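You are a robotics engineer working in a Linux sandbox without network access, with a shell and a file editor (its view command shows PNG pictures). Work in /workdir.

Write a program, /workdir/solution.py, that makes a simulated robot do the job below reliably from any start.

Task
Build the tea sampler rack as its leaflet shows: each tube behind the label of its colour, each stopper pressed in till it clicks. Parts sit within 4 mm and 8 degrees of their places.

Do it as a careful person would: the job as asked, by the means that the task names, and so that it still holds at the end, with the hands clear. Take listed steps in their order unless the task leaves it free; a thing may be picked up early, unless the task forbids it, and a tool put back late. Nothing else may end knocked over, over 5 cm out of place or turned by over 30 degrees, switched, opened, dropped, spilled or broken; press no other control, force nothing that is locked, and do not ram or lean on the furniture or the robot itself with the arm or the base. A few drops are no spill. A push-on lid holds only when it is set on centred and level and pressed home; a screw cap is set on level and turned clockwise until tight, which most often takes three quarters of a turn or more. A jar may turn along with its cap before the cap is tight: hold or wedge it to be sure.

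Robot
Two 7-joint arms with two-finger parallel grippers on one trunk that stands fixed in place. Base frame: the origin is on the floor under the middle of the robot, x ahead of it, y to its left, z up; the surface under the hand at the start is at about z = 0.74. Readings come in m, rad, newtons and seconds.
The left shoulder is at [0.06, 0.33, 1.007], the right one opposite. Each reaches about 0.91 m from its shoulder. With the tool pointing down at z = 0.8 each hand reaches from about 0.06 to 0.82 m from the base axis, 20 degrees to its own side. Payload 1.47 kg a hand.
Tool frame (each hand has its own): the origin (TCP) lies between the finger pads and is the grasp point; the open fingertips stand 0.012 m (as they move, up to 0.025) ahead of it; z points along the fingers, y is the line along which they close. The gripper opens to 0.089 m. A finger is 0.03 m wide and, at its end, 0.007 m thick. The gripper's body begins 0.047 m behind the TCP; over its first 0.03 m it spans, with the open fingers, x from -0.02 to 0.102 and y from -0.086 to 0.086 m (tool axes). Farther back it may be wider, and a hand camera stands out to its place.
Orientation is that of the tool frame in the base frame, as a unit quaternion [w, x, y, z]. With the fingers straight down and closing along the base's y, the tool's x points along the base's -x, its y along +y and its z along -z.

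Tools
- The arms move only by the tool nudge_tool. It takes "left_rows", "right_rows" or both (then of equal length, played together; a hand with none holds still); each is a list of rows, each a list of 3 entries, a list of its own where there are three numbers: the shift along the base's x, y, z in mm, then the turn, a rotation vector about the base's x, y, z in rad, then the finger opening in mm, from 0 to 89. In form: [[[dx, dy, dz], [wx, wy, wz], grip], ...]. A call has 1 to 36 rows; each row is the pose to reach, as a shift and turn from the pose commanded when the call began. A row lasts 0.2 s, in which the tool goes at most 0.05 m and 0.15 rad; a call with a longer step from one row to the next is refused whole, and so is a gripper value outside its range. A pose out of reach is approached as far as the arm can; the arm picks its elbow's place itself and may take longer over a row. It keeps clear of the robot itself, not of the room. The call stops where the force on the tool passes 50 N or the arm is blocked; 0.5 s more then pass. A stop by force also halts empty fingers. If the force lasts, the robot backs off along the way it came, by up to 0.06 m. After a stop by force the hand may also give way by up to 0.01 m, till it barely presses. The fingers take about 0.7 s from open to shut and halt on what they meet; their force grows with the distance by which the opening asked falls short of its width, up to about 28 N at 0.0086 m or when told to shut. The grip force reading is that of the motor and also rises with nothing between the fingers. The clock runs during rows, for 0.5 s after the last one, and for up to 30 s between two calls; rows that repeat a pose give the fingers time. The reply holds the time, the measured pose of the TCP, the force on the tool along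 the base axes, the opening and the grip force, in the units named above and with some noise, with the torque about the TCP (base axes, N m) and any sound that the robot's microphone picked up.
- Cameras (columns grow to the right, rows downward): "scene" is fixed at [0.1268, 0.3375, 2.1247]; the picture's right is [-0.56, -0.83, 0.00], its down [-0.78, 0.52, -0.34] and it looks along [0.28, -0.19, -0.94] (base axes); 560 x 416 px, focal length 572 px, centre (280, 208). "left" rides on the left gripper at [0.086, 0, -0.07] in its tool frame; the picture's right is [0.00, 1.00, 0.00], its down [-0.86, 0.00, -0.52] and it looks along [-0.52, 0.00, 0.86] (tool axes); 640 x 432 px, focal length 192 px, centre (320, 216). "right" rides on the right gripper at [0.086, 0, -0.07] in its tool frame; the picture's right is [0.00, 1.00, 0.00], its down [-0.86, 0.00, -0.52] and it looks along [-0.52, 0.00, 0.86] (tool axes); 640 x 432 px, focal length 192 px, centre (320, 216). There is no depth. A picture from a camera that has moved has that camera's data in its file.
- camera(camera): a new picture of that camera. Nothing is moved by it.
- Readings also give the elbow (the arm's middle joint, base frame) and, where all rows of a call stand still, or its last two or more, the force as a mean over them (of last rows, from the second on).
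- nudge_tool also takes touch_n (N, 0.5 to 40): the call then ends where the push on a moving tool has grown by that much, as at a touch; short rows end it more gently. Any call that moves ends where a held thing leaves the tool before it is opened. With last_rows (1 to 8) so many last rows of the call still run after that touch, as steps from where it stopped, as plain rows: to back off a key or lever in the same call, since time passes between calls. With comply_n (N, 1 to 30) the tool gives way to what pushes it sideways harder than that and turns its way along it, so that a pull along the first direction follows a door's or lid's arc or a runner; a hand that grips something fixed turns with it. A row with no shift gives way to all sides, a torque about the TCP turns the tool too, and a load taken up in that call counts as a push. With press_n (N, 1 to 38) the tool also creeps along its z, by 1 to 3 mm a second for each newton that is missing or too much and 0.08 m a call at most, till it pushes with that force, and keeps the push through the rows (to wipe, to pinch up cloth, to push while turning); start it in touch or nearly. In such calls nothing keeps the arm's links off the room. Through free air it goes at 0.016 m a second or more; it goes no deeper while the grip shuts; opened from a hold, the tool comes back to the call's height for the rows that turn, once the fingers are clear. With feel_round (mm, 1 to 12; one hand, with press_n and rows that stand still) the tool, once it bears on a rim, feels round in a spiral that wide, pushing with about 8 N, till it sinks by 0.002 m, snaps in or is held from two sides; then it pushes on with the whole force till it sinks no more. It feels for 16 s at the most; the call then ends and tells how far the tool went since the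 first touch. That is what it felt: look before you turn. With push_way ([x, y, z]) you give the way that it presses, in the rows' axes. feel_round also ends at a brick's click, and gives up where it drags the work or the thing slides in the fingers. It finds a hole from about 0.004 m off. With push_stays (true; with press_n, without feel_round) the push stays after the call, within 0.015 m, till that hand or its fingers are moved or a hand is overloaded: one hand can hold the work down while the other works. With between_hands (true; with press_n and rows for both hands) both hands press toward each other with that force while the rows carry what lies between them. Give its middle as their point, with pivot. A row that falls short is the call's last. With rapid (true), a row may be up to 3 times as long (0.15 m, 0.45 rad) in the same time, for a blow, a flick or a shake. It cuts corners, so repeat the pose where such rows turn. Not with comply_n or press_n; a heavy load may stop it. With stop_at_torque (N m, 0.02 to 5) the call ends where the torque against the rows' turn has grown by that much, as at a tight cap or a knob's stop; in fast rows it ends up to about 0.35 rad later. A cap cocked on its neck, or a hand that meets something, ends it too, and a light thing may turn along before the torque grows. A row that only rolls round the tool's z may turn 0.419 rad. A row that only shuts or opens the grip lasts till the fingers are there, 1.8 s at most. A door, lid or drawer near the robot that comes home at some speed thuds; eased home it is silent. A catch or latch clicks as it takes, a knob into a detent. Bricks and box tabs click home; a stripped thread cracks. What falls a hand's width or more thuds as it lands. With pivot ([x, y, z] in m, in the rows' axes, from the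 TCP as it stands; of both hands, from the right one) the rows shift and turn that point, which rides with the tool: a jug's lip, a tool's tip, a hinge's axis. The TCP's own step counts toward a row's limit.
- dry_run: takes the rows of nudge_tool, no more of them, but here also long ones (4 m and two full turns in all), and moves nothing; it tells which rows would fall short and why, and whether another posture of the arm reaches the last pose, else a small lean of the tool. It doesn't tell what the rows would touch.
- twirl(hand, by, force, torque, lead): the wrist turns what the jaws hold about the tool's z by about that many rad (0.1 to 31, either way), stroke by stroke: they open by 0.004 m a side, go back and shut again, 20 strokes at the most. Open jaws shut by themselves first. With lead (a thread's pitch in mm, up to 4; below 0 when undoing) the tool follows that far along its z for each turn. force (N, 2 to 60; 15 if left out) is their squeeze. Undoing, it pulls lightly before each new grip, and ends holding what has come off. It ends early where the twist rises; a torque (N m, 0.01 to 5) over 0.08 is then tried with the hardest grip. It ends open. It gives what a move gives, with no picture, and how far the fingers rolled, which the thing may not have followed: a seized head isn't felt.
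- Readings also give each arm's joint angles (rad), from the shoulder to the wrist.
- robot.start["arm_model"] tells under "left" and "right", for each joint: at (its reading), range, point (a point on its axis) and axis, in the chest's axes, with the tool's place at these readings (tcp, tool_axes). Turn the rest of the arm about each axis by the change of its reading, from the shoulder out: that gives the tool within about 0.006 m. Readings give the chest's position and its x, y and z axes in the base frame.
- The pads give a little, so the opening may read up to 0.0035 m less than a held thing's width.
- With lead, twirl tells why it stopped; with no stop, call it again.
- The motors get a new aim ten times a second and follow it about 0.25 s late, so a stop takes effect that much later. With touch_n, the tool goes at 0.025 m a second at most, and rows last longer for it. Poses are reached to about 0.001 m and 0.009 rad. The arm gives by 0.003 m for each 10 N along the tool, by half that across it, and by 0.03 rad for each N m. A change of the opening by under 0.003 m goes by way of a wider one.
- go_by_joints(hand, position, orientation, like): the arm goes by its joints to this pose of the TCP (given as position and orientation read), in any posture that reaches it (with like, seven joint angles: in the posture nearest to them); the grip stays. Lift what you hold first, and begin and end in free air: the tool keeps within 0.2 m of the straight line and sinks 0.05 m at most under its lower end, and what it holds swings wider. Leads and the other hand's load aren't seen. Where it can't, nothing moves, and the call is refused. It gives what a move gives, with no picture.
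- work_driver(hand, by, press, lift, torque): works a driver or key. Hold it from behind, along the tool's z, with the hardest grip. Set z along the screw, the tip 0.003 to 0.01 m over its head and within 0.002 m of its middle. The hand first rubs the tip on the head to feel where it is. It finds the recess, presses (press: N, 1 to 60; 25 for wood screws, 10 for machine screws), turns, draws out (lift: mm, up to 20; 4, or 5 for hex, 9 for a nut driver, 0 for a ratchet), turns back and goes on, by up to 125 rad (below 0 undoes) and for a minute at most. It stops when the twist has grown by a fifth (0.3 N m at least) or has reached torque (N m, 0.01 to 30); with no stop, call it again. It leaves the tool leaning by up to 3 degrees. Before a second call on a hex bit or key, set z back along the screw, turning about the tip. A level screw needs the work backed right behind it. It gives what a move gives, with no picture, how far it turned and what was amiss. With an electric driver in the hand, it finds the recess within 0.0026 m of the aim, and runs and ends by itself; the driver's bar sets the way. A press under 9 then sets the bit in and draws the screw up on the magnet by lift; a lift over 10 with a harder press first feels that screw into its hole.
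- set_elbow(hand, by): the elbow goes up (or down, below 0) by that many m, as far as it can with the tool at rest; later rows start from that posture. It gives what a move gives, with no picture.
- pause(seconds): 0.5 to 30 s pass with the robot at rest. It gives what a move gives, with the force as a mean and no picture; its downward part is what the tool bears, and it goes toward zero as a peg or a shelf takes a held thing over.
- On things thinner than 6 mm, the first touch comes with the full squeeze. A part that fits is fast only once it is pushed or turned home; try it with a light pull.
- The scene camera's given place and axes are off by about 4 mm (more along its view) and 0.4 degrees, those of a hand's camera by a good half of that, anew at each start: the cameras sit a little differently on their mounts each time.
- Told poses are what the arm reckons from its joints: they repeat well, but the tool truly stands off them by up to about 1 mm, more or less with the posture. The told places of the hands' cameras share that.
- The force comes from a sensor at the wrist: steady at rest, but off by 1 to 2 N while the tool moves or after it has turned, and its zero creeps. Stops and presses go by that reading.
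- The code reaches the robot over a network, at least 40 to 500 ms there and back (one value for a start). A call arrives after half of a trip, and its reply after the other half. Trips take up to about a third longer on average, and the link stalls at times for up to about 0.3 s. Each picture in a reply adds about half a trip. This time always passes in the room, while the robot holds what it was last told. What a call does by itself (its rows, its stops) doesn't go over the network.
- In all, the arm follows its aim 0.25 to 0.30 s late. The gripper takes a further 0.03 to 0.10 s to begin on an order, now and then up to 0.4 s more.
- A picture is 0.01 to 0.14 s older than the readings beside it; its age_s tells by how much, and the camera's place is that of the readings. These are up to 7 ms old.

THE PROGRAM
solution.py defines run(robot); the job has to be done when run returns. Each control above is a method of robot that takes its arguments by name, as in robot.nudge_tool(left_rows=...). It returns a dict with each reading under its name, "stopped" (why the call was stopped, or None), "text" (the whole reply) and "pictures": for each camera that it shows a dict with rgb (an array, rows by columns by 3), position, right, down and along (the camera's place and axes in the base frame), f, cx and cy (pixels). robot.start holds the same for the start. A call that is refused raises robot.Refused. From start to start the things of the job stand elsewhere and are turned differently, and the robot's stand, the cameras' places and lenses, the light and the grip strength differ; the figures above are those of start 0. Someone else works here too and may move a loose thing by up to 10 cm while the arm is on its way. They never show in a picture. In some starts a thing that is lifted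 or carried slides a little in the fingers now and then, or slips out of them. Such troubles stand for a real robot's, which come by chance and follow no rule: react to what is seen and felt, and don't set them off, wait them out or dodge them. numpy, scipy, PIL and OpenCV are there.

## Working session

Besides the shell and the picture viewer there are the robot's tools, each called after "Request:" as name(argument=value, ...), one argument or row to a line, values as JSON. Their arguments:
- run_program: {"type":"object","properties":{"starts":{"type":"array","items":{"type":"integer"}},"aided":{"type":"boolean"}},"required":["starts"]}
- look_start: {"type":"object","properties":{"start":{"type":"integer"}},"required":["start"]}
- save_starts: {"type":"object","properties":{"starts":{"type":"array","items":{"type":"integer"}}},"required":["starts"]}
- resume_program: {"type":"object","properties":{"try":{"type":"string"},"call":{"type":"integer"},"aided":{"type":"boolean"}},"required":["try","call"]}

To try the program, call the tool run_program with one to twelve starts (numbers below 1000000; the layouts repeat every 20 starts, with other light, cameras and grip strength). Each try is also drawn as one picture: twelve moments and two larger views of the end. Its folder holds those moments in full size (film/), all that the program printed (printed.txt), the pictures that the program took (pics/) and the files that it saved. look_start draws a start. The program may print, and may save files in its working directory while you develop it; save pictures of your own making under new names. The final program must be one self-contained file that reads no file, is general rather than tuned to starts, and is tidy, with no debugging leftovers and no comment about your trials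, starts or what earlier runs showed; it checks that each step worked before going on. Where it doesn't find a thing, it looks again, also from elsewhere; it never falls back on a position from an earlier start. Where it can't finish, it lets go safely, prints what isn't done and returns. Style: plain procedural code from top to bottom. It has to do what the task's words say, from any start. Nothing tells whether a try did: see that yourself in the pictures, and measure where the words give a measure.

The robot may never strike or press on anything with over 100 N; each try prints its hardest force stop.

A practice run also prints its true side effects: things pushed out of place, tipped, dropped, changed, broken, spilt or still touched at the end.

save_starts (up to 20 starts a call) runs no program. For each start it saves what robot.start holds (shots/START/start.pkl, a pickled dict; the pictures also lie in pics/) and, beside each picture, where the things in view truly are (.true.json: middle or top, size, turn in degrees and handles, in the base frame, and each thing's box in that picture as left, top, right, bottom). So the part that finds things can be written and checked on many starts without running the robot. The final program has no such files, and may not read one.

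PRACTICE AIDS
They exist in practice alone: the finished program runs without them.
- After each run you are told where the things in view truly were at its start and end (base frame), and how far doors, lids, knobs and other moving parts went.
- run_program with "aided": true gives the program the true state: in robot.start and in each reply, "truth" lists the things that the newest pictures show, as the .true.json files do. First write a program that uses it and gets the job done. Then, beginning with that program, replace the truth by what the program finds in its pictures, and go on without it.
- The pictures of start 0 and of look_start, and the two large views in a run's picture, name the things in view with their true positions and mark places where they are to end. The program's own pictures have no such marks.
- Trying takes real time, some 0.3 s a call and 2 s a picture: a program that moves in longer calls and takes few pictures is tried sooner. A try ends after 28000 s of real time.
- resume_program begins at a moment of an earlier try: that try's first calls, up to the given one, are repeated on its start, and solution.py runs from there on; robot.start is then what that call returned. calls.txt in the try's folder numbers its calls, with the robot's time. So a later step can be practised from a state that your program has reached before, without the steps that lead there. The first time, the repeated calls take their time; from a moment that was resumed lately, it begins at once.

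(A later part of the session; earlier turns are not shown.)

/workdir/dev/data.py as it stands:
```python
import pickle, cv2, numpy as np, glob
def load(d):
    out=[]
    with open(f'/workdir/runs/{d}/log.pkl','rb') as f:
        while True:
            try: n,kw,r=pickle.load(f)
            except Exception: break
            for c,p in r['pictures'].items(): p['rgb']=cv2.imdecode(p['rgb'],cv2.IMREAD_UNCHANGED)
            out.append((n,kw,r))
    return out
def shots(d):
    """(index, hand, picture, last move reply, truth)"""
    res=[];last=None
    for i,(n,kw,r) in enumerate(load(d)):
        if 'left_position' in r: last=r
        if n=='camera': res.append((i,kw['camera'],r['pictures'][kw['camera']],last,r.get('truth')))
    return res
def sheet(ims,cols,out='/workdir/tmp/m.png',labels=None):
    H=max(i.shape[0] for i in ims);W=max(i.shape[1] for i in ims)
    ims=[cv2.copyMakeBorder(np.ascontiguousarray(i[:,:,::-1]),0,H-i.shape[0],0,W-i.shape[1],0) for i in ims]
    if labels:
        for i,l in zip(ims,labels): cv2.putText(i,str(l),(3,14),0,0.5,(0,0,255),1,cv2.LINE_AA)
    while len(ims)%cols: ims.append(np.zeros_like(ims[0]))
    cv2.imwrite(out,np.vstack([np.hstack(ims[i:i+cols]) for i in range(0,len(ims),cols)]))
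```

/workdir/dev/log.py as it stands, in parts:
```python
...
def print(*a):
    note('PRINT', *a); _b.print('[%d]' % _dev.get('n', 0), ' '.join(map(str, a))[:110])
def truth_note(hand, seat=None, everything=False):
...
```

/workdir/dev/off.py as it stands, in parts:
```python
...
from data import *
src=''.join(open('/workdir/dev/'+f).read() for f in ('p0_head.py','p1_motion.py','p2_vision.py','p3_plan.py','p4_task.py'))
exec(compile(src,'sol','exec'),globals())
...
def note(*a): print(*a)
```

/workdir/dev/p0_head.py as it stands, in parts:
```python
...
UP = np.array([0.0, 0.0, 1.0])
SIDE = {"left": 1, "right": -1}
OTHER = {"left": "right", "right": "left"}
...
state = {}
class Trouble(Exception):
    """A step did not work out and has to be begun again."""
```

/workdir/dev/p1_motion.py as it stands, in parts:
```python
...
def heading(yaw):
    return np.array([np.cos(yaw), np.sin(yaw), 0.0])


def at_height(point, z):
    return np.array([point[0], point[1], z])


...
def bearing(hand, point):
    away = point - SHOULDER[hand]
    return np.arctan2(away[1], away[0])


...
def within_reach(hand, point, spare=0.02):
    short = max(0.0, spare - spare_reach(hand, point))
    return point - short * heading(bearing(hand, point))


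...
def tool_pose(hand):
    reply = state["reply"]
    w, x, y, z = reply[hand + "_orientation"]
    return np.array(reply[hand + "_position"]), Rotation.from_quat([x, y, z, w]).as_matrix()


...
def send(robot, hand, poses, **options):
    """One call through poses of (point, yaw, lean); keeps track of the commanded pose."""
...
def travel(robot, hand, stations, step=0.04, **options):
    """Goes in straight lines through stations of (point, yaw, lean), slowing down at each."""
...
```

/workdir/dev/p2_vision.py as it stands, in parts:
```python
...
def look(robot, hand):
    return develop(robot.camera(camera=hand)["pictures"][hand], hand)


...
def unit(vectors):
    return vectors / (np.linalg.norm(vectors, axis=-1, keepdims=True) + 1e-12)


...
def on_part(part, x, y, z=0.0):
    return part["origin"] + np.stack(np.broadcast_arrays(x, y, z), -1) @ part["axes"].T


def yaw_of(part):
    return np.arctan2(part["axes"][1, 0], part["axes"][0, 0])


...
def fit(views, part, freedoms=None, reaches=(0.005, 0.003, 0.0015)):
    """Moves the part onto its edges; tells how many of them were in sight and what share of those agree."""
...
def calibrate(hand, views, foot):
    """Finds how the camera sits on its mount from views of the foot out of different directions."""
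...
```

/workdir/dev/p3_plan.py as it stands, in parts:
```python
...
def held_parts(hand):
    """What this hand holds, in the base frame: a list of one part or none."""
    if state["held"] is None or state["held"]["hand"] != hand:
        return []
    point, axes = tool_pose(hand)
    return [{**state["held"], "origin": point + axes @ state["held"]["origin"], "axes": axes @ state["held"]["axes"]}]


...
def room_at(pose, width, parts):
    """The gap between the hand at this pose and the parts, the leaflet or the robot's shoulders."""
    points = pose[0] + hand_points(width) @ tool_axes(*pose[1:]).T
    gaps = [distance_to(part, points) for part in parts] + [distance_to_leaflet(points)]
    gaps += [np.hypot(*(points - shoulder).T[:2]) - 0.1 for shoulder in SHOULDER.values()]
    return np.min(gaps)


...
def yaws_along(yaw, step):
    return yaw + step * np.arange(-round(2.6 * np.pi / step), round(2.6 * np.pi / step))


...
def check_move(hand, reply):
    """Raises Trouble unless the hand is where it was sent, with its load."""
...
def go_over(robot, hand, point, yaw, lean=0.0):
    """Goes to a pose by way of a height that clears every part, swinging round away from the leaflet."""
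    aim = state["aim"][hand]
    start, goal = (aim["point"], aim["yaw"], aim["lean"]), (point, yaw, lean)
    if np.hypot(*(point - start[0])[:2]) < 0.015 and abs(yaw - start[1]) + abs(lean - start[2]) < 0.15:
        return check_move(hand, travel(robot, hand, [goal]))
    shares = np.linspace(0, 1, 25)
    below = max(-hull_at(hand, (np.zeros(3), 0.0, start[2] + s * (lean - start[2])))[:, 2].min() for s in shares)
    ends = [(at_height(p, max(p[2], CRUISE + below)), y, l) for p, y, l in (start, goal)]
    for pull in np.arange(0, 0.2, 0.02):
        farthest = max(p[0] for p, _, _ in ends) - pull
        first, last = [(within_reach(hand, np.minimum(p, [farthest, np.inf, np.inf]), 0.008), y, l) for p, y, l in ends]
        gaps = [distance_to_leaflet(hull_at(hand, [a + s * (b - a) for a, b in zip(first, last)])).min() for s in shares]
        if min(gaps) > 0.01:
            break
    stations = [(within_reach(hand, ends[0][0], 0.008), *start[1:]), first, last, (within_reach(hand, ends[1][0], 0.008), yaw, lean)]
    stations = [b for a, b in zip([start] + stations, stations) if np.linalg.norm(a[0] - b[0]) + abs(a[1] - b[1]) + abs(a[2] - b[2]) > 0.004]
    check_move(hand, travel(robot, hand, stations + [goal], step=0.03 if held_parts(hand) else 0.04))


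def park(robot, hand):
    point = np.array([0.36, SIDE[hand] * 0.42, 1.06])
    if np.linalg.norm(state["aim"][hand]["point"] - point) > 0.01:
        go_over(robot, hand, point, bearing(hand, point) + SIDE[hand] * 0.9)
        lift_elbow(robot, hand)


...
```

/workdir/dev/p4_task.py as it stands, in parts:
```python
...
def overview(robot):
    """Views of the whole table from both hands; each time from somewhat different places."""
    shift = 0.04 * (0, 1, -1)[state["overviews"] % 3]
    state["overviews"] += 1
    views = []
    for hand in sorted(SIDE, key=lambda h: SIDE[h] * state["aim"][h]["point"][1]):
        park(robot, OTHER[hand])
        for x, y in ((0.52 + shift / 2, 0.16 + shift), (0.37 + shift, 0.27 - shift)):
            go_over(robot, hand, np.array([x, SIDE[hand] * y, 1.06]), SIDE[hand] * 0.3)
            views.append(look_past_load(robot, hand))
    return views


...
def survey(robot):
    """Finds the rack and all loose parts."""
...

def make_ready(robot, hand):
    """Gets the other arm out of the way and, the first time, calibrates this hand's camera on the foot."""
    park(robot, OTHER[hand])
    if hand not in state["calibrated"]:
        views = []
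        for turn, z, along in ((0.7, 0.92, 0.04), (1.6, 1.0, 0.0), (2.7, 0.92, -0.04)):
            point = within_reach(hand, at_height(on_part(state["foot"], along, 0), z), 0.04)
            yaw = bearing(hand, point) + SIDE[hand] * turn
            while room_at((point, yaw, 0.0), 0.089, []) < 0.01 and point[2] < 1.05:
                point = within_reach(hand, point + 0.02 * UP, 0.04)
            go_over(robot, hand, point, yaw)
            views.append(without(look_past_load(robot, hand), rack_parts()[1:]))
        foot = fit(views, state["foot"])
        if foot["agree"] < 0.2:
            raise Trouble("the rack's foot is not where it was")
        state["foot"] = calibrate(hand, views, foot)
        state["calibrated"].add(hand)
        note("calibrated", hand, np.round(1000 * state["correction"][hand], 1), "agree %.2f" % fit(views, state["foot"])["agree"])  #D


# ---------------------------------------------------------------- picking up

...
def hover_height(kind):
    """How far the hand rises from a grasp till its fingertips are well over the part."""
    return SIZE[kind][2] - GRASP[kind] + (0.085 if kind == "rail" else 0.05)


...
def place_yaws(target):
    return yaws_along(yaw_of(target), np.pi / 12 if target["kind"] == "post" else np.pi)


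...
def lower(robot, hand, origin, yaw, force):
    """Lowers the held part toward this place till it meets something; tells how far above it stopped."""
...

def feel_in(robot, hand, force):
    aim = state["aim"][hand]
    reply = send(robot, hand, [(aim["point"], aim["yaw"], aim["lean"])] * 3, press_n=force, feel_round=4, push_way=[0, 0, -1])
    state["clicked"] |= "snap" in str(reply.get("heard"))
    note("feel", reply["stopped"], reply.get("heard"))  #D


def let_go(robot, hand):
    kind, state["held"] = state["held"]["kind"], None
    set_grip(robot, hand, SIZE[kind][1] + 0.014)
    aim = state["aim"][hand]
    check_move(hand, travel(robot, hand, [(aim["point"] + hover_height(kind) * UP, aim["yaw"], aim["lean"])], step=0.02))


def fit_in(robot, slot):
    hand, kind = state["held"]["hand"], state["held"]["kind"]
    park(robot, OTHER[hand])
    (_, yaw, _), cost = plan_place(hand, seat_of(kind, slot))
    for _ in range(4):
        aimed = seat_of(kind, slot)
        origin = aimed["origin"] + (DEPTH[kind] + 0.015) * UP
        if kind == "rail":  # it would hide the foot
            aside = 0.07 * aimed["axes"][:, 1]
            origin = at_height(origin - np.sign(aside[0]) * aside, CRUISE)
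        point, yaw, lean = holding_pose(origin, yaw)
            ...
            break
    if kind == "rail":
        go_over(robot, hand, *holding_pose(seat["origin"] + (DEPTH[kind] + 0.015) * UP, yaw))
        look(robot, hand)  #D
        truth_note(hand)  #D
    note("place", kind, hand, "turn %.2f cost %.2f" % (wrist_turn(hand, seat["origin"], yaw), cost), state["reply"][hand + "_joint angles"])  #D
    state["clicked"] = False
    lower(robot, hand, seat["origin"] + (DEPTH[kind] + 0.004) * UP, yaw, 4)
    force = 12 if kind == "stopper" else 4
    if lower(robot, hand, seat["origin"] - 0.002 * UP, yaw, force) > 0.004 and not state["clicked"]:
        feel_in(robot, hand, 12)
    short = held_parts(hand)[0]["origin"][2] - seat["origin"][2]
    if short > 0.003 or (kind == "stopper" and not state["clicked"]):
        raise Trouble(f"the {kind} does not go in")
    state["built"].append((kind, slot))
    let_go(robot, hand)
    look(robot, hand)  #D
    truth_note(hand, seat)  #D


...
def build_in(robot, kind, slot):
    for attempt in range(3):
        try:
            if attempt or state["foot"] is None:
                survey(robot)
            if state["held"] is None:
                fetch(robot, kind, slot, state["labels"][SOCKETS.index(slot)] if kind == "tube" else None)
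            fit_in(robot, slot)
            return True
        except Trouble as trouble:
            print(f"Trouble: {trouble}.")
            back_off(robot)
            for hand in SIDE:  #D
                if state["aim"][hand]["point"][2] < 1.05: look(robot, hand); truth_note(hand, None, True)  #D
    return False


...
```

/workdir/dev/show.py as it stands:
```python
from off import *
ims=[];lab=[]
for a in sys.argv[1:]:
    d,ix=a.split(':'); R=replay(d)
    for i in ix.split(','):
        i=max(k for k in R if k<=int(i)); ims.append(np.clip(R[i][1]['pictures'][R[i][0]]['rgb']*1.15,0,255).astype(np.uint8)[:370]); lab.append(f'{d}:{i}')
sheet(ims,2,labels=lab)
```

Request:
run_program(
  starts=[0,1,2,3,4,5,6,7],
  aided=true,
)

```text
start 0: the program ran to its end; ended at 431 s after 218 calls; force stops 0; side effects: none; picture: runs/007_start0/film.png
truly, at the start (base frame, m): slate rack foot middle [0.411, 0.01, 0.751], turned 65.0 degrees; rack post middle [0.35, -0.17, 0.779], turned -60.0 degrees; rack post middle [0.424, -0.317, 0.779], turned -94.0 degrees; rack rail middle [0.568, -0.015, 0.745], turned -102.0 degrees; red sample tube middle [0.511, 0.231, 0.803], turned -115.0 degrees; cream sample tube middle [0.473, 0.281, 0.803], turned -115.0 degrees; green sample tube middle [0.537, 0.285, 0.803], turned -115.0 degrees; yellow sample tube middle [0.498, 0.336, 0.803], turned -115.0 degrees; blue sample tube middle [0.562, 0.34, 0.803], turned -115.0 degrees; tube stopper middle [0.524, -0.195, 0.752], turned -99.0 degrees; tube stopper middle [0.435, -0.274, 0.752], turned -54.0 degrees; tube stopper middle [0.628, -0.283, 0.752], turned -85.0 degrees; tube stopper middle [0.454, -0.208, 0.752], turned -98.0 degrees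; tube stopper middle [0.603, -0.347, 0.752], turned -106.0 degrees; filling block middle [0.511, 0.297, 0.754], turned -115.0 degrees; leaflet middle [0.779, 0.234, 0.873], turned -94.0 degrees
truly, at the end (base frame, m): slate rack foot middle [0.411, 0.01, 0.751], turned 65.0 degrees; rack rail middle [0.412, 0.01, 0.817], turned -115.0 degrees; red sample tube middle [0.376, -0.066, 0.805], turned -115.0 degrees; cream sample tube middle [0.394, -0.028, 0.805], turned -115.0 degrees; green sample tube middle [0.412, 0.01, 0.805], turned -115.0 degrees; yellow sample tube middle [0.429, 0.048, 0.805], turned -106.0 degrees; blue sample tube middle [0.447, 0.086, 0.805], turned -115.0 degrees; tube stopper middle [0.412, 0.01, 0.864], turned -139.0 degrees; tube stopper middle [0.376, -0.066, 0.864], turned -90.0 degrees; tube stopper middle [0.447, 0.086, 0.864], turned 175.0 degrees; tube stopper middle [0.394, -0.028, 0.864], turned -138.0 degrees; tube stopper middle [0.429, 0.048, 0.864], turned 169.0 degrees; filling block middle [0.511, 0.297, 0.754], turned -115.0 degrees
[40] Trouble: the post is not where it was.
built 13, t=431, real 550 s

start 1: the program ran to its end; ended at 215 s after 103 calls; force stops 0; side effects: none; picture: runs/007_start1/film.png
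truly, at the start (base frame, m): slate rack foot middle [0.275, 0.074, 0.751], turned 94.0 degrees; rack post middle [0.336, -0.245, 0.779], turned -96.0 degrees; rack post middle [0.272, -0.291, 0.779], turned -74.0 degrees; rack rail middle [0.447, -0.151, 0.745], turned -68.0 degrees; red sample tube middle [0.472, 0.156, 0.803], turned -71.0 degrees; cream sample tube middle [0.409, 0.165, 0.803], turned -71.0 degrees; green sample tube middle [0.452, 0.212, 0.803], turned -71.0 degrees; yellow sample tube middle [0.39, 0.222, 0.803], turned -71.0 degrees; blue sample tube middle [0.432, 0.269, 0.803], turned -71.0 degrees; tube stopper middle [0.339, -0.333, 0.752], turned -110.0 degrees; tube stopper middle [0.402, -0.353, 0.752], turned 72.0 degrees; tube stopper middle [0.319, -0.448, 0.752], turned 97.0 degrees; tube stopper middle [0.499, -0.351, 0.752], turned -84.0 degrees; tube stopper middle [0.371, -0.473, 0.752], turned -82.0 degrees; filling block middle [0.426, 0.203, 0.754], turned -71.0 degrees; leaflet middle [0.678, 0.176, 0.873], turned -99.0 degrees
truly, at the end (base frame, m): slate rack foot middle [0.275, 0.074, 0.751], turned 94.0 degrees; rack post middle [0.285, -0.043, 0.787], turned -47.0 degrees; rack post middle [0.266, 0.192, 0.787], turned -9.0 degrees; rack rail middle [0.275, 0.075, 0.817], turned -85.0 degrees; red sample tube middle [0.472, 0.156, 0.803], turned -71.0 degrees; cream sample tube middle [0.409, 0.165, 0.803], turned -71.0 degrees; green sample tube middle [0.452, 0.212, 0.803], turned -71.0 degrees; yellow sample tube middle [0.39, 0.222, 0.803], turned -71.0 degrees; blue sample tube middle [0.432, 0.269, 0.803], turned -71.0 degrees; tube stopper middle [0.339, -0.333, 0.752], turned -110.0 degrees; tube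 stopper middle [0.402, -0.353, 0.752], turned 72.0 degrees; tube stopper middle [0.319, -0.448, 0.752], turned 97.0 degrees; tube stopper middle [0.499, -0.351, 0.752], turned -84.0 degrees; tube stopper middle [0.371, -0.473, 0.752], turned -82.0 degrees; filling block middle [0.426, 0.203, 0.754], turned -71.0 degrees; leaflet middle [0.681, -0.32, 0.873], turned 90.0 degrees
[67] Trouble: the rack's foot is not where it was.
[84] Trouble: the rack's foot is not where it was.
[101] Trouble: the rack's foot is not where it was.
[102] Not done: tube, tube, tube, tube, tube, stopper, stopper, stopper, stopper, stopper
built 3, t=214, real 261 s

start 2: the program ran to its end; ended at 137 s after 69 calls; force stops 0; side effects: ws post1 is still touched; picture: runs/007_start2/film.png
truly, at the start (base frame, m): slate rack foot middle [0.352, -0.031, 0.751], turned 128.0 degrees; rack post middle [0.388, -0.216, 0.779], turned -82.0 degrees; rack post middle [0.307, -0.33, 0.779], turned -117.0 degrees; rack rail middle [0.532, -0.119, 0.745], turned -92.0 degrees; red sample tube middle [0.453, 0.224, 0.803], turned -78.0 degrees; cream sample tube middle [0.392, 0.242, 0.803], turned -78.0 degrees; green sample tube middle [0.441, 0.283, 0.803], turned -78.0 degrees; yellow sample tube middle [0.38, 0.3, 0.803], turned -78.0 degrees; blue sample tube middle [0.428, 0.341, 0.803], turned -78.0 degrees; tube stopper middle [0.367, -0.266, 0.752], turned -78.0 degrees; tube stopper middle [0.446, -0.227, 0.752], turned -105.0 degrees; tube stopper middle [0.413, -0.44, 0.752], turned 156.0 degrees; tube stopper middle [0.439, -0.313, 0.752], turned -115.0 degrees; tube stopper middle [0.478, -0.401, 0.752], turned -54.0 degrees; filling block middle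 [0.413, 0.277, 0.754], turned -78.0 degrees; leaflet middle [0.709, 0.203, 0.873], turned -94.0 degrees
truly, at the end (base frame, m): slate rack foot middle [0.352, -0.031, 0.751], turned 128.0 degrees; rack post middle [0.424, -0.124, 0.787], turned -74.0 degrees; rack post middle [0.36, -0.419, 1.039], turned -96.0 degrees; rack rail middle [0.532, -0.119, 0.745], turned -92.0 degrees; red sample tube middle [0.453, 0.224, 0.803], turned -78.0 degrees; cream sample tube middle [0.392, 0.242, 0.803], turned -78.0 degrees; green sample tube middle [0.441, 0.283, 0.803], turned -78.0 degrees; yellow sample tube middle [0.38, 0.3, 0.803], turned -78.0 degrees; blue sample tube middle [0.428, 0.341, 0.803], turned -78.0 degrees; tube stopper middle [0.367, -0.266, 0.752], turned -78.0 degrees; tube stopper middle [0.446, -0.227, 0.752], turned -105.0 degrees; tube stopper middle [0.413, -0.44, 0.752], turned 156.0 degrees; tube stopper middle [0.439, -0.313, 0.752], turned -115.0 degrees; tube stopper middle [0.478, -0.401, 0.752], turned -54.0 degrees; filling block middle [0.413, 0.277, 0.754], turned -78.0 degrees; leaflet middle [0.681, -0.27, 0.873], turned 90.0 degrees
[38] Trouble: the rack is not where it was.
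[52] Trouble: the rack is not where it was.
[66] Trouble: the rack is not where it was.
[68] Not done: post, rail, tube, tube, tube, tube, tube, stopper, stopper, stopper, stopper, stopper
built 1, t=137, real 192 s

start 3: the program ran to its end; ended at 123 s after 65 calls; force stops 0; side effects: none; picture: runs/007_start3/film.png
truly, at the start (base frame, m): slate rack foot middle [0.387, 0.004, 0.751], turned -108.0 degrees; rack post middle [0.295, -0.212, 0.779], turned -74.0 degrees; rack post middle [0.394, -0.172, 0.779], turned -59.0 degrees; rack rail middle [0.529, -0.029, 0.745], turned -88.0 degrees; red sample tube middle [0.538, 0.246, 0.803], turned -88.0 degrees; cream sample tube middle [0.482, 0.274, 0.803], turned -88.0 degrees; green sample tube middle [0.537, 0.305, 0.803], turned -88.0 degrees; yellow sample tube middle [0.48, 0.334, 0.803], turned -88.0 degrees; blue sample tube middle [0.535, 0.365, 0.803], turned -88.0 degrees; tube stopper middle [0.399, -0.224, 0.752], turned -57.0 degrees; tube stopper middle [0.464, -0.178, 0.752], turned -69.0 degrees; tube stopper middle [0.542, -0.288, 0.752], turned -121.0 degrees; tube stopper middle [0.34, -0.299, 0.752], turned -103.0 degrees; tube stopper middle [0.402, -0.301, 0.752], turned -152.0 degrees; filling block middle [0.509, 0.305, 0.754], turned -88.0 degrees; leaflet middle [0.707, 0.221, 0.873], turned -93.0 degrees
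truly, at the end (base frame, m): slate rack foot middle [0.383, -0.002, 0.751], turned -109.0 degrees; rack post middle [0.344, -0.113, 0.787], turned -60.0 degrees; rack post middle [0.422, 0.109, 0.787], turned -33.0 degrees; rack rail middle [0.529, -0.029, 0.745], turned -88.0 degrees; red sample tube middle [0.538, 0.246, 0.803], turned -88.0 degrees; cream sample tube middle [0.482, 0.274, 0.803], turned -88.0 degrees; green sample tube middle [0.537, 0.305, 0.803], turned -88.0 degrees; yellow sample tube middle [0.48, 0.334, 0.803], turned -88.0 degrees; blue sample tube middle [0.535, 0.365, 0.803], turned -88.0 degrees; tube stopper middle [0.399, -0.224, 0.752], turned -57.0 degrees; tube stopper middle [0.464, -0.178, 0.752], turned -69.0 degrees; tube stopper middle [0.542, -0.288, 0.752], turned -121.0 degrees; tube stopper middle [0.34, -0.299, 0.752], turned -103.0 degrees; tube stopper middle [0.402, -0.301, 0.752], turned -152.0 degrees; filling block middle [0.509, 0.305, 0.754], turned -88.0 degrees
[43] Trouble: the right hand fell short of its goal.
[55] Trouble: no loose post is to be seen.
[64] Trouble: no loose post is to be seen.
[64] Not done: post, rail, tube, tube, tube, tube, tube, stopper, stopper, stopper, stopper, stopper
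built 2, t=123, real 164 s

start 4: the program ran to its end; ended at 132 s after 69 calls; force stops 0; side effects: ws post1 is still touched; picture: runs/007_start4/film.png
truly, at the start (base frame, m): slate rack foot middle [0.459, -0.027, 0.751], turned 108.0 degrees; rack post middle [0.385, -0.218, 0.779], turned -98.0 degrees; rack post middle [0.395, -0.296, 0.779], turned -111.0 degrees; rack rail middle [0.61, -0.025, 0.745], turned -81.0 degrees; red sample tube middle [0.438, 0.196, 0.803], turned -96.0 degrees; cream sample tube middle [0.385, 0.232, 0.803], turned -96.0 degrees; green sample tube middle [0.444, 0.256, 0.803], turned -96.0 degrees; yellow sample tube middle [0.392, 0.291, 0.803], turned -96.0 degrees; blue sample tube middle [0.451, 0.315, 0.803], turned -96.0 degrees; tube stopper middle [0.475, -0.263, 0.752], turned -179.0 degrees; tube stopper middle [0.45, -0.328, 0.752], turned -114.0 degrees; tube stopper middle [0.52, -0.282, 0.752], turned -84.0 degrees; tube stopper middle [0.592, -0.31, 0.752], turned -88.0 degrees; tube stopper middle [0.613, -0.356, 0.752], turned -92.0 degrees; filling block middle [0.416, 0.259, 0.754], turned -96.0 degrees; leaflet middle [0.781, -0.27, 0.873], turned 90.0 degrees
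truly, at the end (base frame, m): slate rack foot middle [0.459, -0.027, 0.751], turned 108.0 degrees; rack post middle [0.494, -0.139, 0.787], turned -96.0 degrees; rack post middle [0.359, -0.419, 1.04], turned -104.0 degrees; rack rail middle [0.61, -0.025, 0.745], turned -81.0 degrees; red sample tube middle [0.438, 0.196, 0.803], turned -96.0 degrees; cream sample tube middle [0.385, 0.232, 0.803], turned -96.0 degrees; green sample tube middle [0.444, 0.256, 0.803], turned -96.0 degrees; yellow sample tube middle [0.392, 0.291, 0.803], turned -96.0 degrees; blue sample tube middle [0.451, 0.315, 0.803], turned -96.0 degrees; tube stopper middle [0.475, -0.263, 0.752], turned -179.0 degrees; tube stopper middle [0.45, -0.328, 0.752], turned -114.0 degrees; tube stopper middle [0.52, -0.282, 0.752], turned -84.0 degrees; tube stopper middle [0.592, -0.31, 0.752], turned -88.0 degrees; tube stopper middle [0.613, -0.356, 0.752], turned -92.0 degrees; filling block middle [0.416, 0.259, 0.754], turned -96.0 degrees
[38] Trouble: the rack is not where it was.
[52] Trouble: the rack is not where it was.
[66] Trouble: the rack is not where it was.
[68] Not done: post, rail, tube, tube, tube, tube, tube, stopper, stopper, stopper, stopper, stopper
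built 1, t=132, real 200 s

start 5: the program ran to its end; ended at 157 s after 71 calls; force stops 0; side effects: ws post1 is still touched; picture: runs/007_start5/film.png
truly, at the start (base frame, m): slate rack foot middle [0.391, 0.014, 0.751], turned 124.0 degrees; rack post middle [0.37, -0.167, 0.779], turned -92.0 degrees; rack post middle [0.283, -0.231, 0.779], turned -66.0 degrees; rack rail middle [0.534, 0.304, 0.745], turned 87.0 degrees; red sample tube middle [0.44, 0.271, 0.803], turned -56.0 degrees; cream sample tube middle [0.376, 0.265, 0.803], turned -56.0 degrees; green sample tube middle [0.406, 0.321, 0.803], turned -56.0 degrees; yellow sample tube middle [0.343, 0.315, 0.803], turned -56.0 degrees; blue sample tube middle [0.373, 0.371, 0.803], turned -56.0 degrees; tube stopper middle [0.555, -0.146, 0.752], turned -69.0 degrees; tube stopper middle [0.373, -0.257, 0.752], turned -113.0 degrees; tube stopper middle [0.547, -0.328, 0.752], turned -98.0 degrees; tube stopper middle [0.482, -0.181, 0.752], turned -94.0 degrees; tube stopper middle [0.54, -0.203, 0.752], turned -95.0 degrees; filling block middle [0.383, 0.306, 0.754], turned -56.0 degrees; leaflet middle [0.731, -0.17, 0.873], turned 90.0 degrees
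truly, at the end (base frame, m): slate rack foot middle [0.391, 0.014, 0.751], turned 124.0 degrees; rack post middle [0.456, -0.084, 0.787], turned -88.0 degrees; rack post middle [0.36, -0.42, 1.039], turned -75.0 degrees; rack rail middle [0.534, 0.304, 0.745], turned 87.0 degrees; red sample tube middle [0.44, 0.271, 0.803], turned -56.0 degrees; cream sample tube middle [0.376, 0.265, 0.803], turned -56.0 degrees; green sample tube middle [0.406, 0.321, 0.803], turned -56.0 degrees; yellow sample tube middle [0.343, 0.315, 0.803], turned -56.0 degrees; blue sample tube middle [0.373, 0.371, 0.803], turned -56.0 degrees; tube stopper middle [0.555, -0.146, 0.752], turned -69.0 degrees; tube stopper middle [0.373, -0.257, 0.752], turned -113.0 degrees; tube stopper middle [0.547, -0.328, 0.752], turned -98.0 degrees; tube stopper middle [0.482, -0.181, 0.752], turned -94.0 degrees; tube stopper middle [0.54, -0.203, 0.752], turned -95.0 degrees; filling block middle [0.383, 0.306, 0.754], turned -56.0 degrees
[40] Trouble: the rack is not where it was.
[54] Trouble: the rack is not where it was.
[68] Trouble: the rack is not where it was.
[70] Not done: post, rail, tube, tube, tube, tube, tube, stopper, stopper, stopper, stopper, stopper
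built 1, t=157, real 220 s

start 6: the program ran to its end; ended at 200 s after 101 calls; force stops 0; side effects: none; picture: runs/007_start6/film.png
truly, at the start (base frame, m): slate rack foot middle [0.37, -0.037, 0.751], turned -103.0 degrees; rack post middle [0.347, -0.227, 0.779], turned -113.0 degrees; rack post middle [0.256, -0.229, 0.779], turned -52.0 degrees; rack rail middle [0.525, -0.002, 0.745], turned 99.0 degrees; red sample tube middle [0.335, 0.223, 0.803], turned -74.0 degrees; cream sample tube middle [0.273, 0.236, 0.803], turned -74.0 degrees; green sample tube middle [0.318, 0.281, 0.803], turned -74.0 degrees; yellow sample tube middle [0.256, 0.294, 0.803], turned -74.0 degrees; blue sample tube middle [0.301, 0.338, 0.803], turned -74.0 degrees; tube stopper middle [0.393, -0.233, 0.752], turned -105.0 degrees; tube stopper middle [0.387, -0.28, 0.752], turned -92.0 degrees; tube stopper middle [0.331, -0.378, 0.752], turned -137.0 degrees; tube stopper middle [0.531, -0.277, 0.752], turned -85.0 degrees; tube stopper middle [0.533, -0.223, 0.752], turned -75.0 degrees; leaflet middle [0.681, 0.26, 0.873], turned -89.0 degrees; filling block middle [0.291, 0.273, 0.754], turned -74.0 degrees
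truly, at the end (base frame, m): slate rack foot middle [0.37, -0.037, 0.751], turned -103.0 degrees; rack post middle [0.396, 0.078, 0.787], turned -52.0 degrees; rack post middle [0.343, -0.152, 0.787], turned -51.0 degrees; rack rail middle [0.37, -0.036, 0.817], turned 77.0 degrees; red sample tube middle [0.335, 0.223, 0.803], turned -74.0 degrees; cream sample tube middle [0.273, 0.236, 0.803], turned -74.0 degrees; green sample tube middle [0.318, 0.281, 0.803], turned -74.0 degrees; yellow sample tube middle [0.256, 0.294, 0.803], turned -74.0 degrees; blue sample tube middle [0.301, 0.338, 0.803], turned -74.0 degrees; tube stopper middle [0.393, -0.233, 0.752], turned -105.0 degrees; tube stopper middle [0.387, -0.28, 0.752], turned -92.0 degrees; tube stopper middle [0.331, -0.378, 0.752], turned -137.0 degrees; tube stopper middle [0.531, -0.277, 0.752], turned -85.0 degrees; tube stopper middle [0.533, -0.223, 0.752], turned -75.0 degrees; filling block middle [0.291, 0.273, 0.754], turned -74.0 degrees; leaflet middle [0.681, 0.26, 0.873], turned -89.0 degrees
[65] Trouble: the rack's foot is not where it was.
[82] Trouble: the rack's foot is not where it was.
[99] Trouble: the rack's foot is not where it was.
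[100] Not done: tube, tube, tube, tube, tube, stopper, stopper, stopper, stopper, stopper
built 3, t=200, real 252 s

start 7: the program ran to its end; ended at 117 s after 56 calls; force stops 0; side effects: ws post1 is still touched; picture: runs/007_start7/film.png
truly, at the start (base frame, m): slate rack foot middle [0.343, -0.094, 0.751], turned -86.0 degrees; rack post middle [0.255, -0.279, 0.779], turned -126.0 degrees; rack post middle [0.244, -0.342, 0.779], turned -71.0 degrees; rack rail middle [0.525, -0.138, 0.745], turned 83.0 degrees; red sample tube middle [0.494, 0.048, 0.803], turned -115.0 degrees; cream sample tube middle [0.456, 0.099, 0.803], turned -115.0 degrees; green sample tube middle [0.519, 0.103, 0.803], turned -115.0 degrees; yellow sample tube middle [0.481, 0.153, 0.803], turned -115.0 degrees; blue sample tube middle [0.544, 0.157, 0.803], turned -115.0 degrees; tube stopper middle [0.302, -0.291, 0.752], turned 6.0 degrees; tube stopper middle [0.521, -0.344, 0.752], turned -95.0 degrees; tube stopper middle [0.321, -0.338, 0.752], turned -93.0 degrees; tube stopper middle [0.452, -0.316, 0.752], turned -111.0 degrees; tube stopper middle [0.398, -0.325, 0.752], turned -127.0 degrees; filling block middle [0.494, 0.114, 0.754], turned -115.0 degrees; leaflet middle [0.681, -0.27, 0.873], turned 90.0 degrees
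truly, at the end (base frame, m): slate rack foot middle [0.342, -0.102, 0.751], turned -85.0 degrees; rack post middle [0.333, 0.016, 0.787], turned -107.0 degrees; rack post middle [0.359, -0.419, 1.067], turned -55.0 degrees; rack rail middle [0.525, -0.138, 0.745], turned 83.0 degrees; red sample tube middle [0.494, 0.048, 0.803], turned -115.0 degrees; cream sample tube middle [0.456, 0.099, 0.803], turned -115.0 degrees; green sample tube middle [0.519, 0.103, 0.803], turned -115.0 degrees; yellow sample tube middle [0.481, 0.153, 0.803], turned -115.0 degrees; blue sample tube middle [0.544, 0.157, 0.803], turned -115.0 degrees; tube stopper middle [0.302, -0.291, 0.752], turned 6.0 degrees; tube stopper middle [0.521, -0.344, 0.752], turned -95.0 degrees; tube stopper middle [0.321, -0.338, 0.752], turned -93.0 degrees; tube stopper middle [0.452, -0.316, 0.752], turned -111.0 degrees; tube stopper middle [0.398, -0.325, 0.752], turned -127.0 degrees; leaflet middle [0.681, -0.27, 0.873], turned 90.0 degrees; mini tea cake middle [0.4, 0.74, 0.75], turned -75.0 degrees
[30] Trouble: the right hand fell short of its goal.
[50] Trouble: the right hand fell short of its goal.
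[53] Trouble: the right hand fell short of its goal.
[54] Not done: post, post, rail, tube, tube, tube, tube, tube, stopper, stopper, stopper, stopper, stopper
built 1, t=116, real 150 s
```

```bash
cd /workdir/runs; n() { grep -v survey $1/notes.txt | awk -F'[][]' -v a=$2 -v b=$3 '$2>=a && $2<=b' | grep -v "stopped=" | cut -c1-${4:-150}; echo; }; n 007_start2 36 38; n 007_start4 36 38; n 007_start3 36 44; n 007_start7 18 50; cd ../dev; python3 show.py 007_start2:38 007_start4:38 007_start3:38 007_start7:26
```

```text
[38] TRUTH held post [1.2 1.2 0.2] tilt 0
[38] rack foot [0. 0.] 0.00 deg agree 0.00 of 0
[38] PRINT Trouble: the rack is not where it was.

[38] TRUTH held post [1.3 0.1 0.6] tilt 0
[38] rack foot [0. 0.] 0.00 deg agree 0.00 of 0
[38] PRINT Trouble: the rack is not where it was.

[38] TRUTH held post [ 0.   0.8 -0.2] tilt 0
[38] rack foot [0.1 1.1] -0.05 deg agree 1.00 of 109
[38] place post right turn 1.49 cost 0.03 [0.499, -0.127, 0.154, 2.601, 0.03, 0.663, -1.676]
[39] lower [ 0.  -0.4 -0.4] sag [ 0.3 -0.3] [0.0, 0.0, -0.4] False None
[40] lower [ 0.3 -0.1 14.9] sag [0.2 0.2] [-0.1, 0.0, 0.4] True None
[41] feel None None
[43] PRINT Trouble: the right hand fell short of its goal.

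[19] post  [-2.1 -1.3] agree 1.00 of 95 score 0.76
[19] pick post right turn 1.06 cost 0.30 room 0.017 [0.202, -0.948, 0.082, 3.046, 0.077, 1.045, -2.14]
[21] post  [ 0.3 -1.2] agree 0.92 of 101 score 0.73
[22] opening 0.0155
[25] TRUTH held post [-1.7 -0.4  1.3] tilt 0
[25] rack foot [-2.  -1.1] -0.04 deg agree 1.00 of 120
[25] place post right turn 1.38 cost 0.20 [0.122, 0.192, 0.799, 2.288, -0.206, 0.733, -1.607]
[26] lower [ 0.5  0.5 -0.2] sag [0.9 0.2] [0.4, 0.0, 0.0] False None
[27] lower [ 0.8 -0.2 16.1] sag [ 0.4 -0.3] [0.1, -0.4, 0.4] True None
[28] feel None None
[30] PRINT Trouble: the right hand fell short of its goal.
[33] TRUTH []
[42] rack foot [ 2.8 -5.8] 0.81 deg agree 0.68 of 268
[45] post  [ 0.6 -1.7] agree 1.00 of 95 score 0.92
[45] pick post right turn 1.52 cost 0.33 room 0.025 [-0.365, -1.133, 0.38, 3.082, 0.37, 1.19, -1.913]
[47] post  [-2.1  1.9] agree 0.94 of 101 score 0.93
[48] opening 0.0159
[50] PRINT Trouble: the right hand fell short of its goal.
```

View /workdir/tmp/m.png

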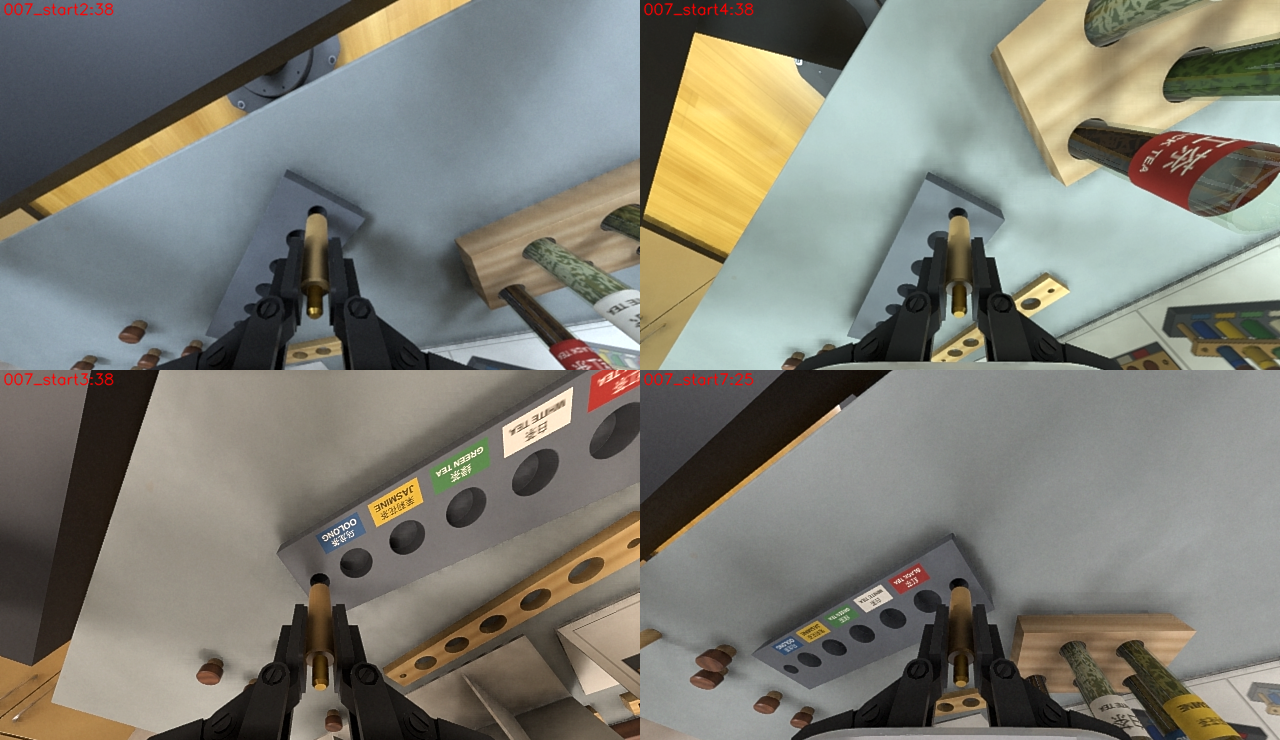

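```bash
cd /workdir/dev; cat > calls.py <<'EOF'
import sys
from data import *
d,a,b=sys.argv[1],int(sys.argv[2]),int(sys.argv[3])
L=load(d)
for i in range(a,min(b+1,len(L))):
    n,kw,r=L[i]
    if n=='camera': print(i,'camera',kw['camera']); continue
    h=kw.get('hand') or ('left' if 'left_rows' in kw else 'right'); rows=kw.get(h+'_rows',[])
    print(i,n,h,len(rows),[np.round(x,2).tolist() for x in rows[-1]] if rows else '',{k:v for k,v in kw.items() if 'rows' not in k and k!='hand'},'->',r.get(h+'_position'),r.get(h+'_force'),r.get(h+'_opening'),r.get(h+'_joint angles') if len(sys.argv)>4 else '',[(k[:50],str(v)[:70]) for k,v in r.items() if not k.startswith(('left_','right_','chest')) and k not in('text','pictures','truth','stopped')])
EOF
python3 calls.py 007_start3 40 43; python3 calls.py 007_start7 27 30; python3 calls.py 007_start7 48 50 j; cd ../runs; grep -h "feel" 007*/notes.txt | cut -c1-100 | sed 's/\[[0-9]*\]//' | sort | uniq -c; grep -E "lower|feel|TRUTH|==" 007_start0/notes.txt | cut -c1-110 | awk 'NR>14' | grep -v "False None" | head -60
```

```text
40 nudge_tool right 10 [[-0.03, 0.42, -20.0], [0.0, 0.0, 0.0], 0.0] {'touch_n': 4} -> [0.351, -0.1088, 0.8206] [-0.1, 0.0, 0.4] 0.0156  [('t', '69.7'), ("right joints allow a turn about the tool's z of", '[4.712, -1.396]'), ('stopped in row 5 (right hand)', 'the force on the tool changed by as much as was asked; the commanded p')]
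41 nudge_tool right 3 [[0.0, 0.0, 0.0], [0.0, 0.0, 0.0], 0.0] {'press_n': 12, 'feel_round': 4, 'push_way': [0, 0, -1]} -> [0.3421, -0.1127, 0.8072] [5.5, -5.5, 9.0] 0.0156  [('t', '82.8'), ("right joints allow a turn about the tool's z of", '[4.712, -1.396]'), ('the right tool went since the first touch', '[-0.009, -0.004, -0.0004]')]
42 nudge_tool right 1 [[0.0, 0.0, 0.0], [0.0, 0.0, 0.0], 30.0] {} -> [0.342, -0.1131, 0.8072] [0.0, 0.1, -0.1] 0.0296  [('t', '84.2'), ("right joints allow a turn about the tool's z of", '[4.712, -1.396]')]
43 nudge_tool right 5 [[0.0, 0.0, 68.0], [0.0, 0.0, 0.0], 30.0] {} -> [0.3373, -0.1116, 0.8698] [0.5, 0.2, -0.2] 0.0296  [('t', '85.8'), ("right joints allow a turn about the tool's z of", '[5.411, -1.396]')]
27 nudge_tool right 10 [[-0.5, -0.5, -20.0], [0.0, 0.0, 0.0], 0.0] {'touch_n': 4} -> [0.3337, 0.0255, 0.8216] [0.1, -0.4, 0.4] 0.0155  [('t', '52.0'), ("right joints allow a turn about the tool's z of", '[4.712, -1.92]'), ('stopped in row 5 (right hand)', 'the force on the tool changed by as much as was asked; the commanded p')]
28 nudge_tool right 3 [[0.0, 0.0, 0.0], [0.0, 0.0, 0.0], 0.0] {'press_n': 12, 'feel_round': 4, 'push_way': [0, 0, -1]} -> [0.3292, 0.016, 0.8071] [5.6, 2.8, 7.5] 0.0155  [('t', '66.0'), ("right joints allow a turn about the tool's z of", '[4.712, -2.094]'), ('the right tool went since the first touch', '[-0.0044, -0.0096, -0.0013]')]
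29 nudge_tool right 1 [[0.0, 0.0, 0.0], [0.0, 0.0, 0.0], 30.0] {} -> [0.3292, 0.0161, 0.8071] [-0.3, 0.0, 0.0] 0.0296  [('t', '67.4'), ("right joints allow a turn about the tool's z of", '[4.712, -2.094]')]
30 nudge_tool right 5 [[0.0, 0.0, 68.0], [0.0, 0.0, 0.0], 30.0] {} -> [0.3237, 0.0121, 0.8696] [-0.6, 0.1, -0.3] 0.0296  [('t', '69.0'), ("right joints allow a turn about the tool's z of", '[4.712, -1.222]')]
48 nudge_tool right 1 [[0.0, 0.0, 0.0], [0.0, 0.0, 0.0], 0.0] {} -> [0.2448, -0.3404, 0.8001] [0.2, 0.1, 0.1] 0.0159 [0.723, -1.377, -1.197, 3.119, -1.196, 1.388, -0.864] [('t', '99.2'), ("right joints allow a turn about the tool's z of", '[4.014, -2.269]')]
49 nudge_tool right 4 [[0.0, 0.0, 40.0], [0.0, 0.0, 0.0], 0.0] {} -> [0.2446, -0.3402, 0.8402] [0.0, -0.4, -0.2] 0.0159 [0.759, -1.463, -0.988, 3.068, -0.984, 1.506, -0.869] [('t', '100.6'), ("right joints allow a turn about the tool's z of", '[4.887, -2.443]')]
50 nudge_tool right 24 [[91.03, 357.9, -2.9], [-0.0, -0.0, 0.6], 0.0] {} -> [0.3426, 0.0256, 0.8564] [-1.4, 0.1, 39.5] 0.0155 [1.974, 0.208, -1.094, 2.269, 0.269, 0.778, -1.464] [('t', '106.0'), ("right joints allow a turn about the tool's z of", '[5.061, -1.571]')]
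      2  feel None None
      1  feel stopped in row 3 (left hand): it sank and bears again, or is held from two sides; the com
      3  feel stopped in row 3 (right hand): it sank and bears again, or is held from two sides; the com
[80] TRUTH seat rail [1.1 0.3 0. ] tilt 0
[80] == tube (-0.084, 0.0) t=154
[89] TRUTH held tube [-0.3  0.1  1. ] tilt 0
[91] lower [0.4 0.1 1.9] sag [0.2 0.1] [0.0, 0.0, 0.2] True None
[94] TRUTH seat tube [ 0.8 -0.8 -0.5] tilt 0
[94] == tube (-0.042, 0.0) t=186
[102] TRUTH held tube [-0.1 -0.7 -0.4] tilt 0
[104] lower [0.6 0.1 2.1] sag [0.7 0. ] [-0.1, 0.1, 0.7] True None
[107] TRUTH seat tube [ 0.8 -0.3 -0.5] tilt 0
[107] == tube (0.0, 0.0) t=216
[115] TRUTH held tube [-0.3 -0.8  0.4] tilt 0
[117] lower [-0.3  0.1  2. ] sag [0.1 0.1] [0.0, 0.0, -0.1] True None
[120] TRUTH seat tube [ 1.1 -0.4 -0.5] tilt 0
[120] == tube (0.042, 0.0) t=244
[128] TRUTH held tube [-0.4  0.4  0. ] tilt 0
[130] lower [0.1 0.3 1.9] sag [0.4 0.5] [-0.4, -0.1, 0.7] True None
[133] TRUTH seat tube [ 0.6  0.4 -0.5] tilt 0
[133] == tube (0.084, 0.0) t=273
[141] TRUTH held tube [-0.4 -0.8 -0.1] tilt 1
[143] lower [ 0.8 -0.2 14.1] sag [ 0.5 -0.9] [-0.4, 0.1, 0.5] True None
[144] feel stopped in row 3 (left hand): it sank and bears again, or is held from two sides; the commanded pos
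[147] TRUTH seat tube [ 1.  -0.  -0.5] tilt 0
[147] == stopper (-0.084, 0.0) t=303
[160] TRUTH held stopper [ 0.9  0.  -0.2] tilt 1
[162] lower [ 0.4 -0.1  1.6] sag [ 0.9 -0.2] [-0.1, -0.4, 2.3] False snap
[165] TRUTH seat stopper [ 0.4  0.3 -0.5] tilt 0
[165] == stopper (-0.042, 0.0) t=335
[173] TRUTH held stopper [1.3 0.6 0.3] tilt 0
[175] lower [0.6 0.2 1.6] sag [ 0.8 -0.4] [-0.4, 0.1, 2.8] False snap
[178] TRUTH seat stopper [ 0.8  0.1 -0.5] tilt 0
[178] == stopper (0.0, 0.0) t=357
[186] TRUTH held stopper [1.4 0.7 0.5] tilt 0
[188] lower [ 0.2 -0.2  1.9] sag [0.6 0.1] [-0.4, -0.5, 3.3] False snap
[191] TRUTH seat stopper [ 0.8  0.2 -0.5] tilt 0
[191] == stopper (0.042, 0.0) t=378
[199] TRUTH held stopper [-0.   0.7  0.5] tilt 0
[201] lower [0.5 0.7 1.9] sag [ 1.2 -0.2] [-0.7, 0.4, 2.4] False snap
[204] TRUTH seat stopper [ 0.4  0.3 -0.5] tilt 0
[204] == stopper (0.084, 0.0) t=402
[212] TRUTH held stopper [-0.1  0.6  0.2] tilt 1
[214] lower [0.9 0.1 1.5] sag [0.6 0.1] [0.9, -0.7, 2.5] False snap
[217] TRUTH seat stopper [ 0.7  0.2 -0.5] tilt 0
```

```bash
cd /workdir/dev; python3 - <<'EOF'
s=open('p3_plan.py').read()
s=s.replace('''    check_move(hand, travel(robot, hand, stations + [goal], step=0.03 if held_parts(hand) else 0.04))
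''','''    if stations:
        check_move(hand, travel(robot, hand, stations, step=0.03 if held_parts(hand) else 0.04))
    if np.linalg.norm(aim["point"] - point) + abs(aim["yaw"] - yaw) + abs(aim["lean"] - lean) > 0.0005:
        check_move(hand, travel(robot, hand, [goal], step=0.005, touch_n=6))
''')
s=s.replace('''        return check_move(hand, travel(robot, hand, [goal]))''','''        return check_move(hand, travel(robot, hand, [goal], step=0.005, touch_n=6))''')
open('p3_plan.py','w').write(s)

s=open('p4_task.py').read()
i=s.index('def make_ready'); j=s.index('# ---------------------------------------------------------------- picking up')
s=s[:i]+'''def calibrate_on_foot(robot, hand):
    park(robot, OTHER[hand])
    views = []
    for turn, z, along in ((0.7, 0.92, 0.04), (1.6, 1.0, 0.0), (2.7, 0.92, -0.04)):
        point = within_reach(hand, at_height(on_part(state["foot"], along, 0), z), 0.04)
        yaw = bearing(hand, point) + SIDE[hand] * turn
        while room_at((point, yaw, 0.0), 0.089, []) < 0.01 and point[2] < 1.05:
            point = within_reach(hand, point + 0.02 * UP, 0.04)
        go_over(robot, hand, point, yaw)
        views.append(look(robot, hand))
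    foot = fit(views, state["foot"])
    if foot["agree"] < 0.15:
        raise Trouble("the rack's foot is not where it was")
    state["foot"] = calibrate(hand, views, foot)
    state["calibrated"].add(hand)
    note("calibrated", hand, np.round(1000 * state["correction"][hand], 1), "agree %.2f" % fit(views, state["foot"])["agree"])  #D


'''+s[j:]
s=s.replace("    make_ready(robot, hand)\n","    park(robot, OTHER[hand])\n")
s=s.replace('''    return yaws_along(yaw_of(target), np.pi / 12 if target["kind"] == "post" else np.pi)
''','''    """Along the rack; for a post any that keeps the camera on the side where it sees the foot."""
    if target["kind"] != "post":
        return yaws_along(yaw_of(target), np.pi)
    outward = unit(target["origin"] - state["foot"]["origin"])
    return [yaw for yaw in yaws_along(yaw_of(target), np.pi / 12) if heading(yaw) @ outward > 0.1]
''')
i=s.index('def feel_in'); j=s.index('def let_go')
s=s[:i]+'''def feel_in(robot, hand):
    """Leans the held part on the rim that stopped it and, only if it does bear there, feels round for the hole."""
    aim = state["aim"][hand]
    unloaded = state["reply"][hand + "_force"][2]
    reply = send(robot, hand, [(aim["point"] - depth * UP, aim["yaw"], aim["lean"]) for depth in (0.001, 0.002, 0.0025, 0.0025)])
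    state["clicked"] |= "snap" in str(reply.get("heard"))
    note("lean", reply[hand + "_force"], reply[hand + "_position"])  #D
    if reply[hand + "_force"][2] - unloaded > 3 and not state["clicked"]:
        reply = send(robot, hand, [(aim["point"], aim["yaw"], aim["lean"])] * 3, press_n=10, feel_round=3, push_way=[0, 0, -1])
        state["clicked"] |= "snap" in str(reply.get("heard"))
        note("feel", str(reply["stopped"])[30:80], reply.get("heard"), [v for k, v in reply.items() if "first touch" in k])  #D


'''+s[j:]
s=s.replace('''    check_move(hand, travel(robot, hand, [(aim["point"] + hover_height(kind) * UP, aim["yaw"], aim["lean"])], step=0.02))
''','''    travel(robot, hand, [(aim["point"] + hover_height(kind) * UP, aim["yaw"], aim["lean"])], step=0.02)
    if np.linalg.norm(tool_pose(hand)[0] - aim["point"]) > 0.002:  # pressing shifts the commanded pose
        aim["point"] = tool_pose(hand)[0]
''')
i=s.index('    force = 12 if kind'); j=s.index('    if short > 0.003 or')
s=s[:i]+'''    for _ in range(3):
        short = lower(robot, hand, seat["origin"] - 0.002 * UP, yaw, 12 if kind == "stopper" else 4) - 0.002
        if short > 0.003 and not state["clicked"]:
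            feel_in(robot, hand)
            short = held_parts(hand)[0]["origin"][2] - seat["origin"][2]
        if short < 0.003 or state["clicked"]:
            break
'''+s[j:]
s=s.replace('''    for attempt in range(3):
        try:
            if attempt or state["foot"] is None:
                survey(robot)
''','''    for attempt in range(3):
        if (kind, slot) in state["built"]:
            break
        try:
            if attempt or state["foot"] is None:
                survey(robot)
            for hand in SIDE:
                if hand not in state["calibrated"]:
                    calibrate_on_foot(robot, hand)
''')
s=s.replace('''            fit_in(robot, slot)
            return True
''','''            fit_in(robot, slot)
''').replace('''truth_note(hand, None, True)  #D
    return False''','''truth_note(hand, None, True)  #D
    return (kind, slot) in state["built"]''')
open('p4_task.py','w').write(s)
EOF
grep -n "sag" p4_task.py
```

```text
211:    sag = aim["point"] + aim["axes"] @ state["held"]["origin"] - held_parts(hand)[0]["origin"]
212:    reply = travel(robot, hand, [(point + sag * [1, 1, 0], yaw, lean)], step=0.0025, touch_n=force)
214:    note("lower", np.round(1000 * (held_parts(hand)[0]["origin"] - origin), 1), "sag", np.round(1000 * sag[:2], 1), reply[hand + "_force"], bool(reply["stopped"]), reply.get("heard"))  #D
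```

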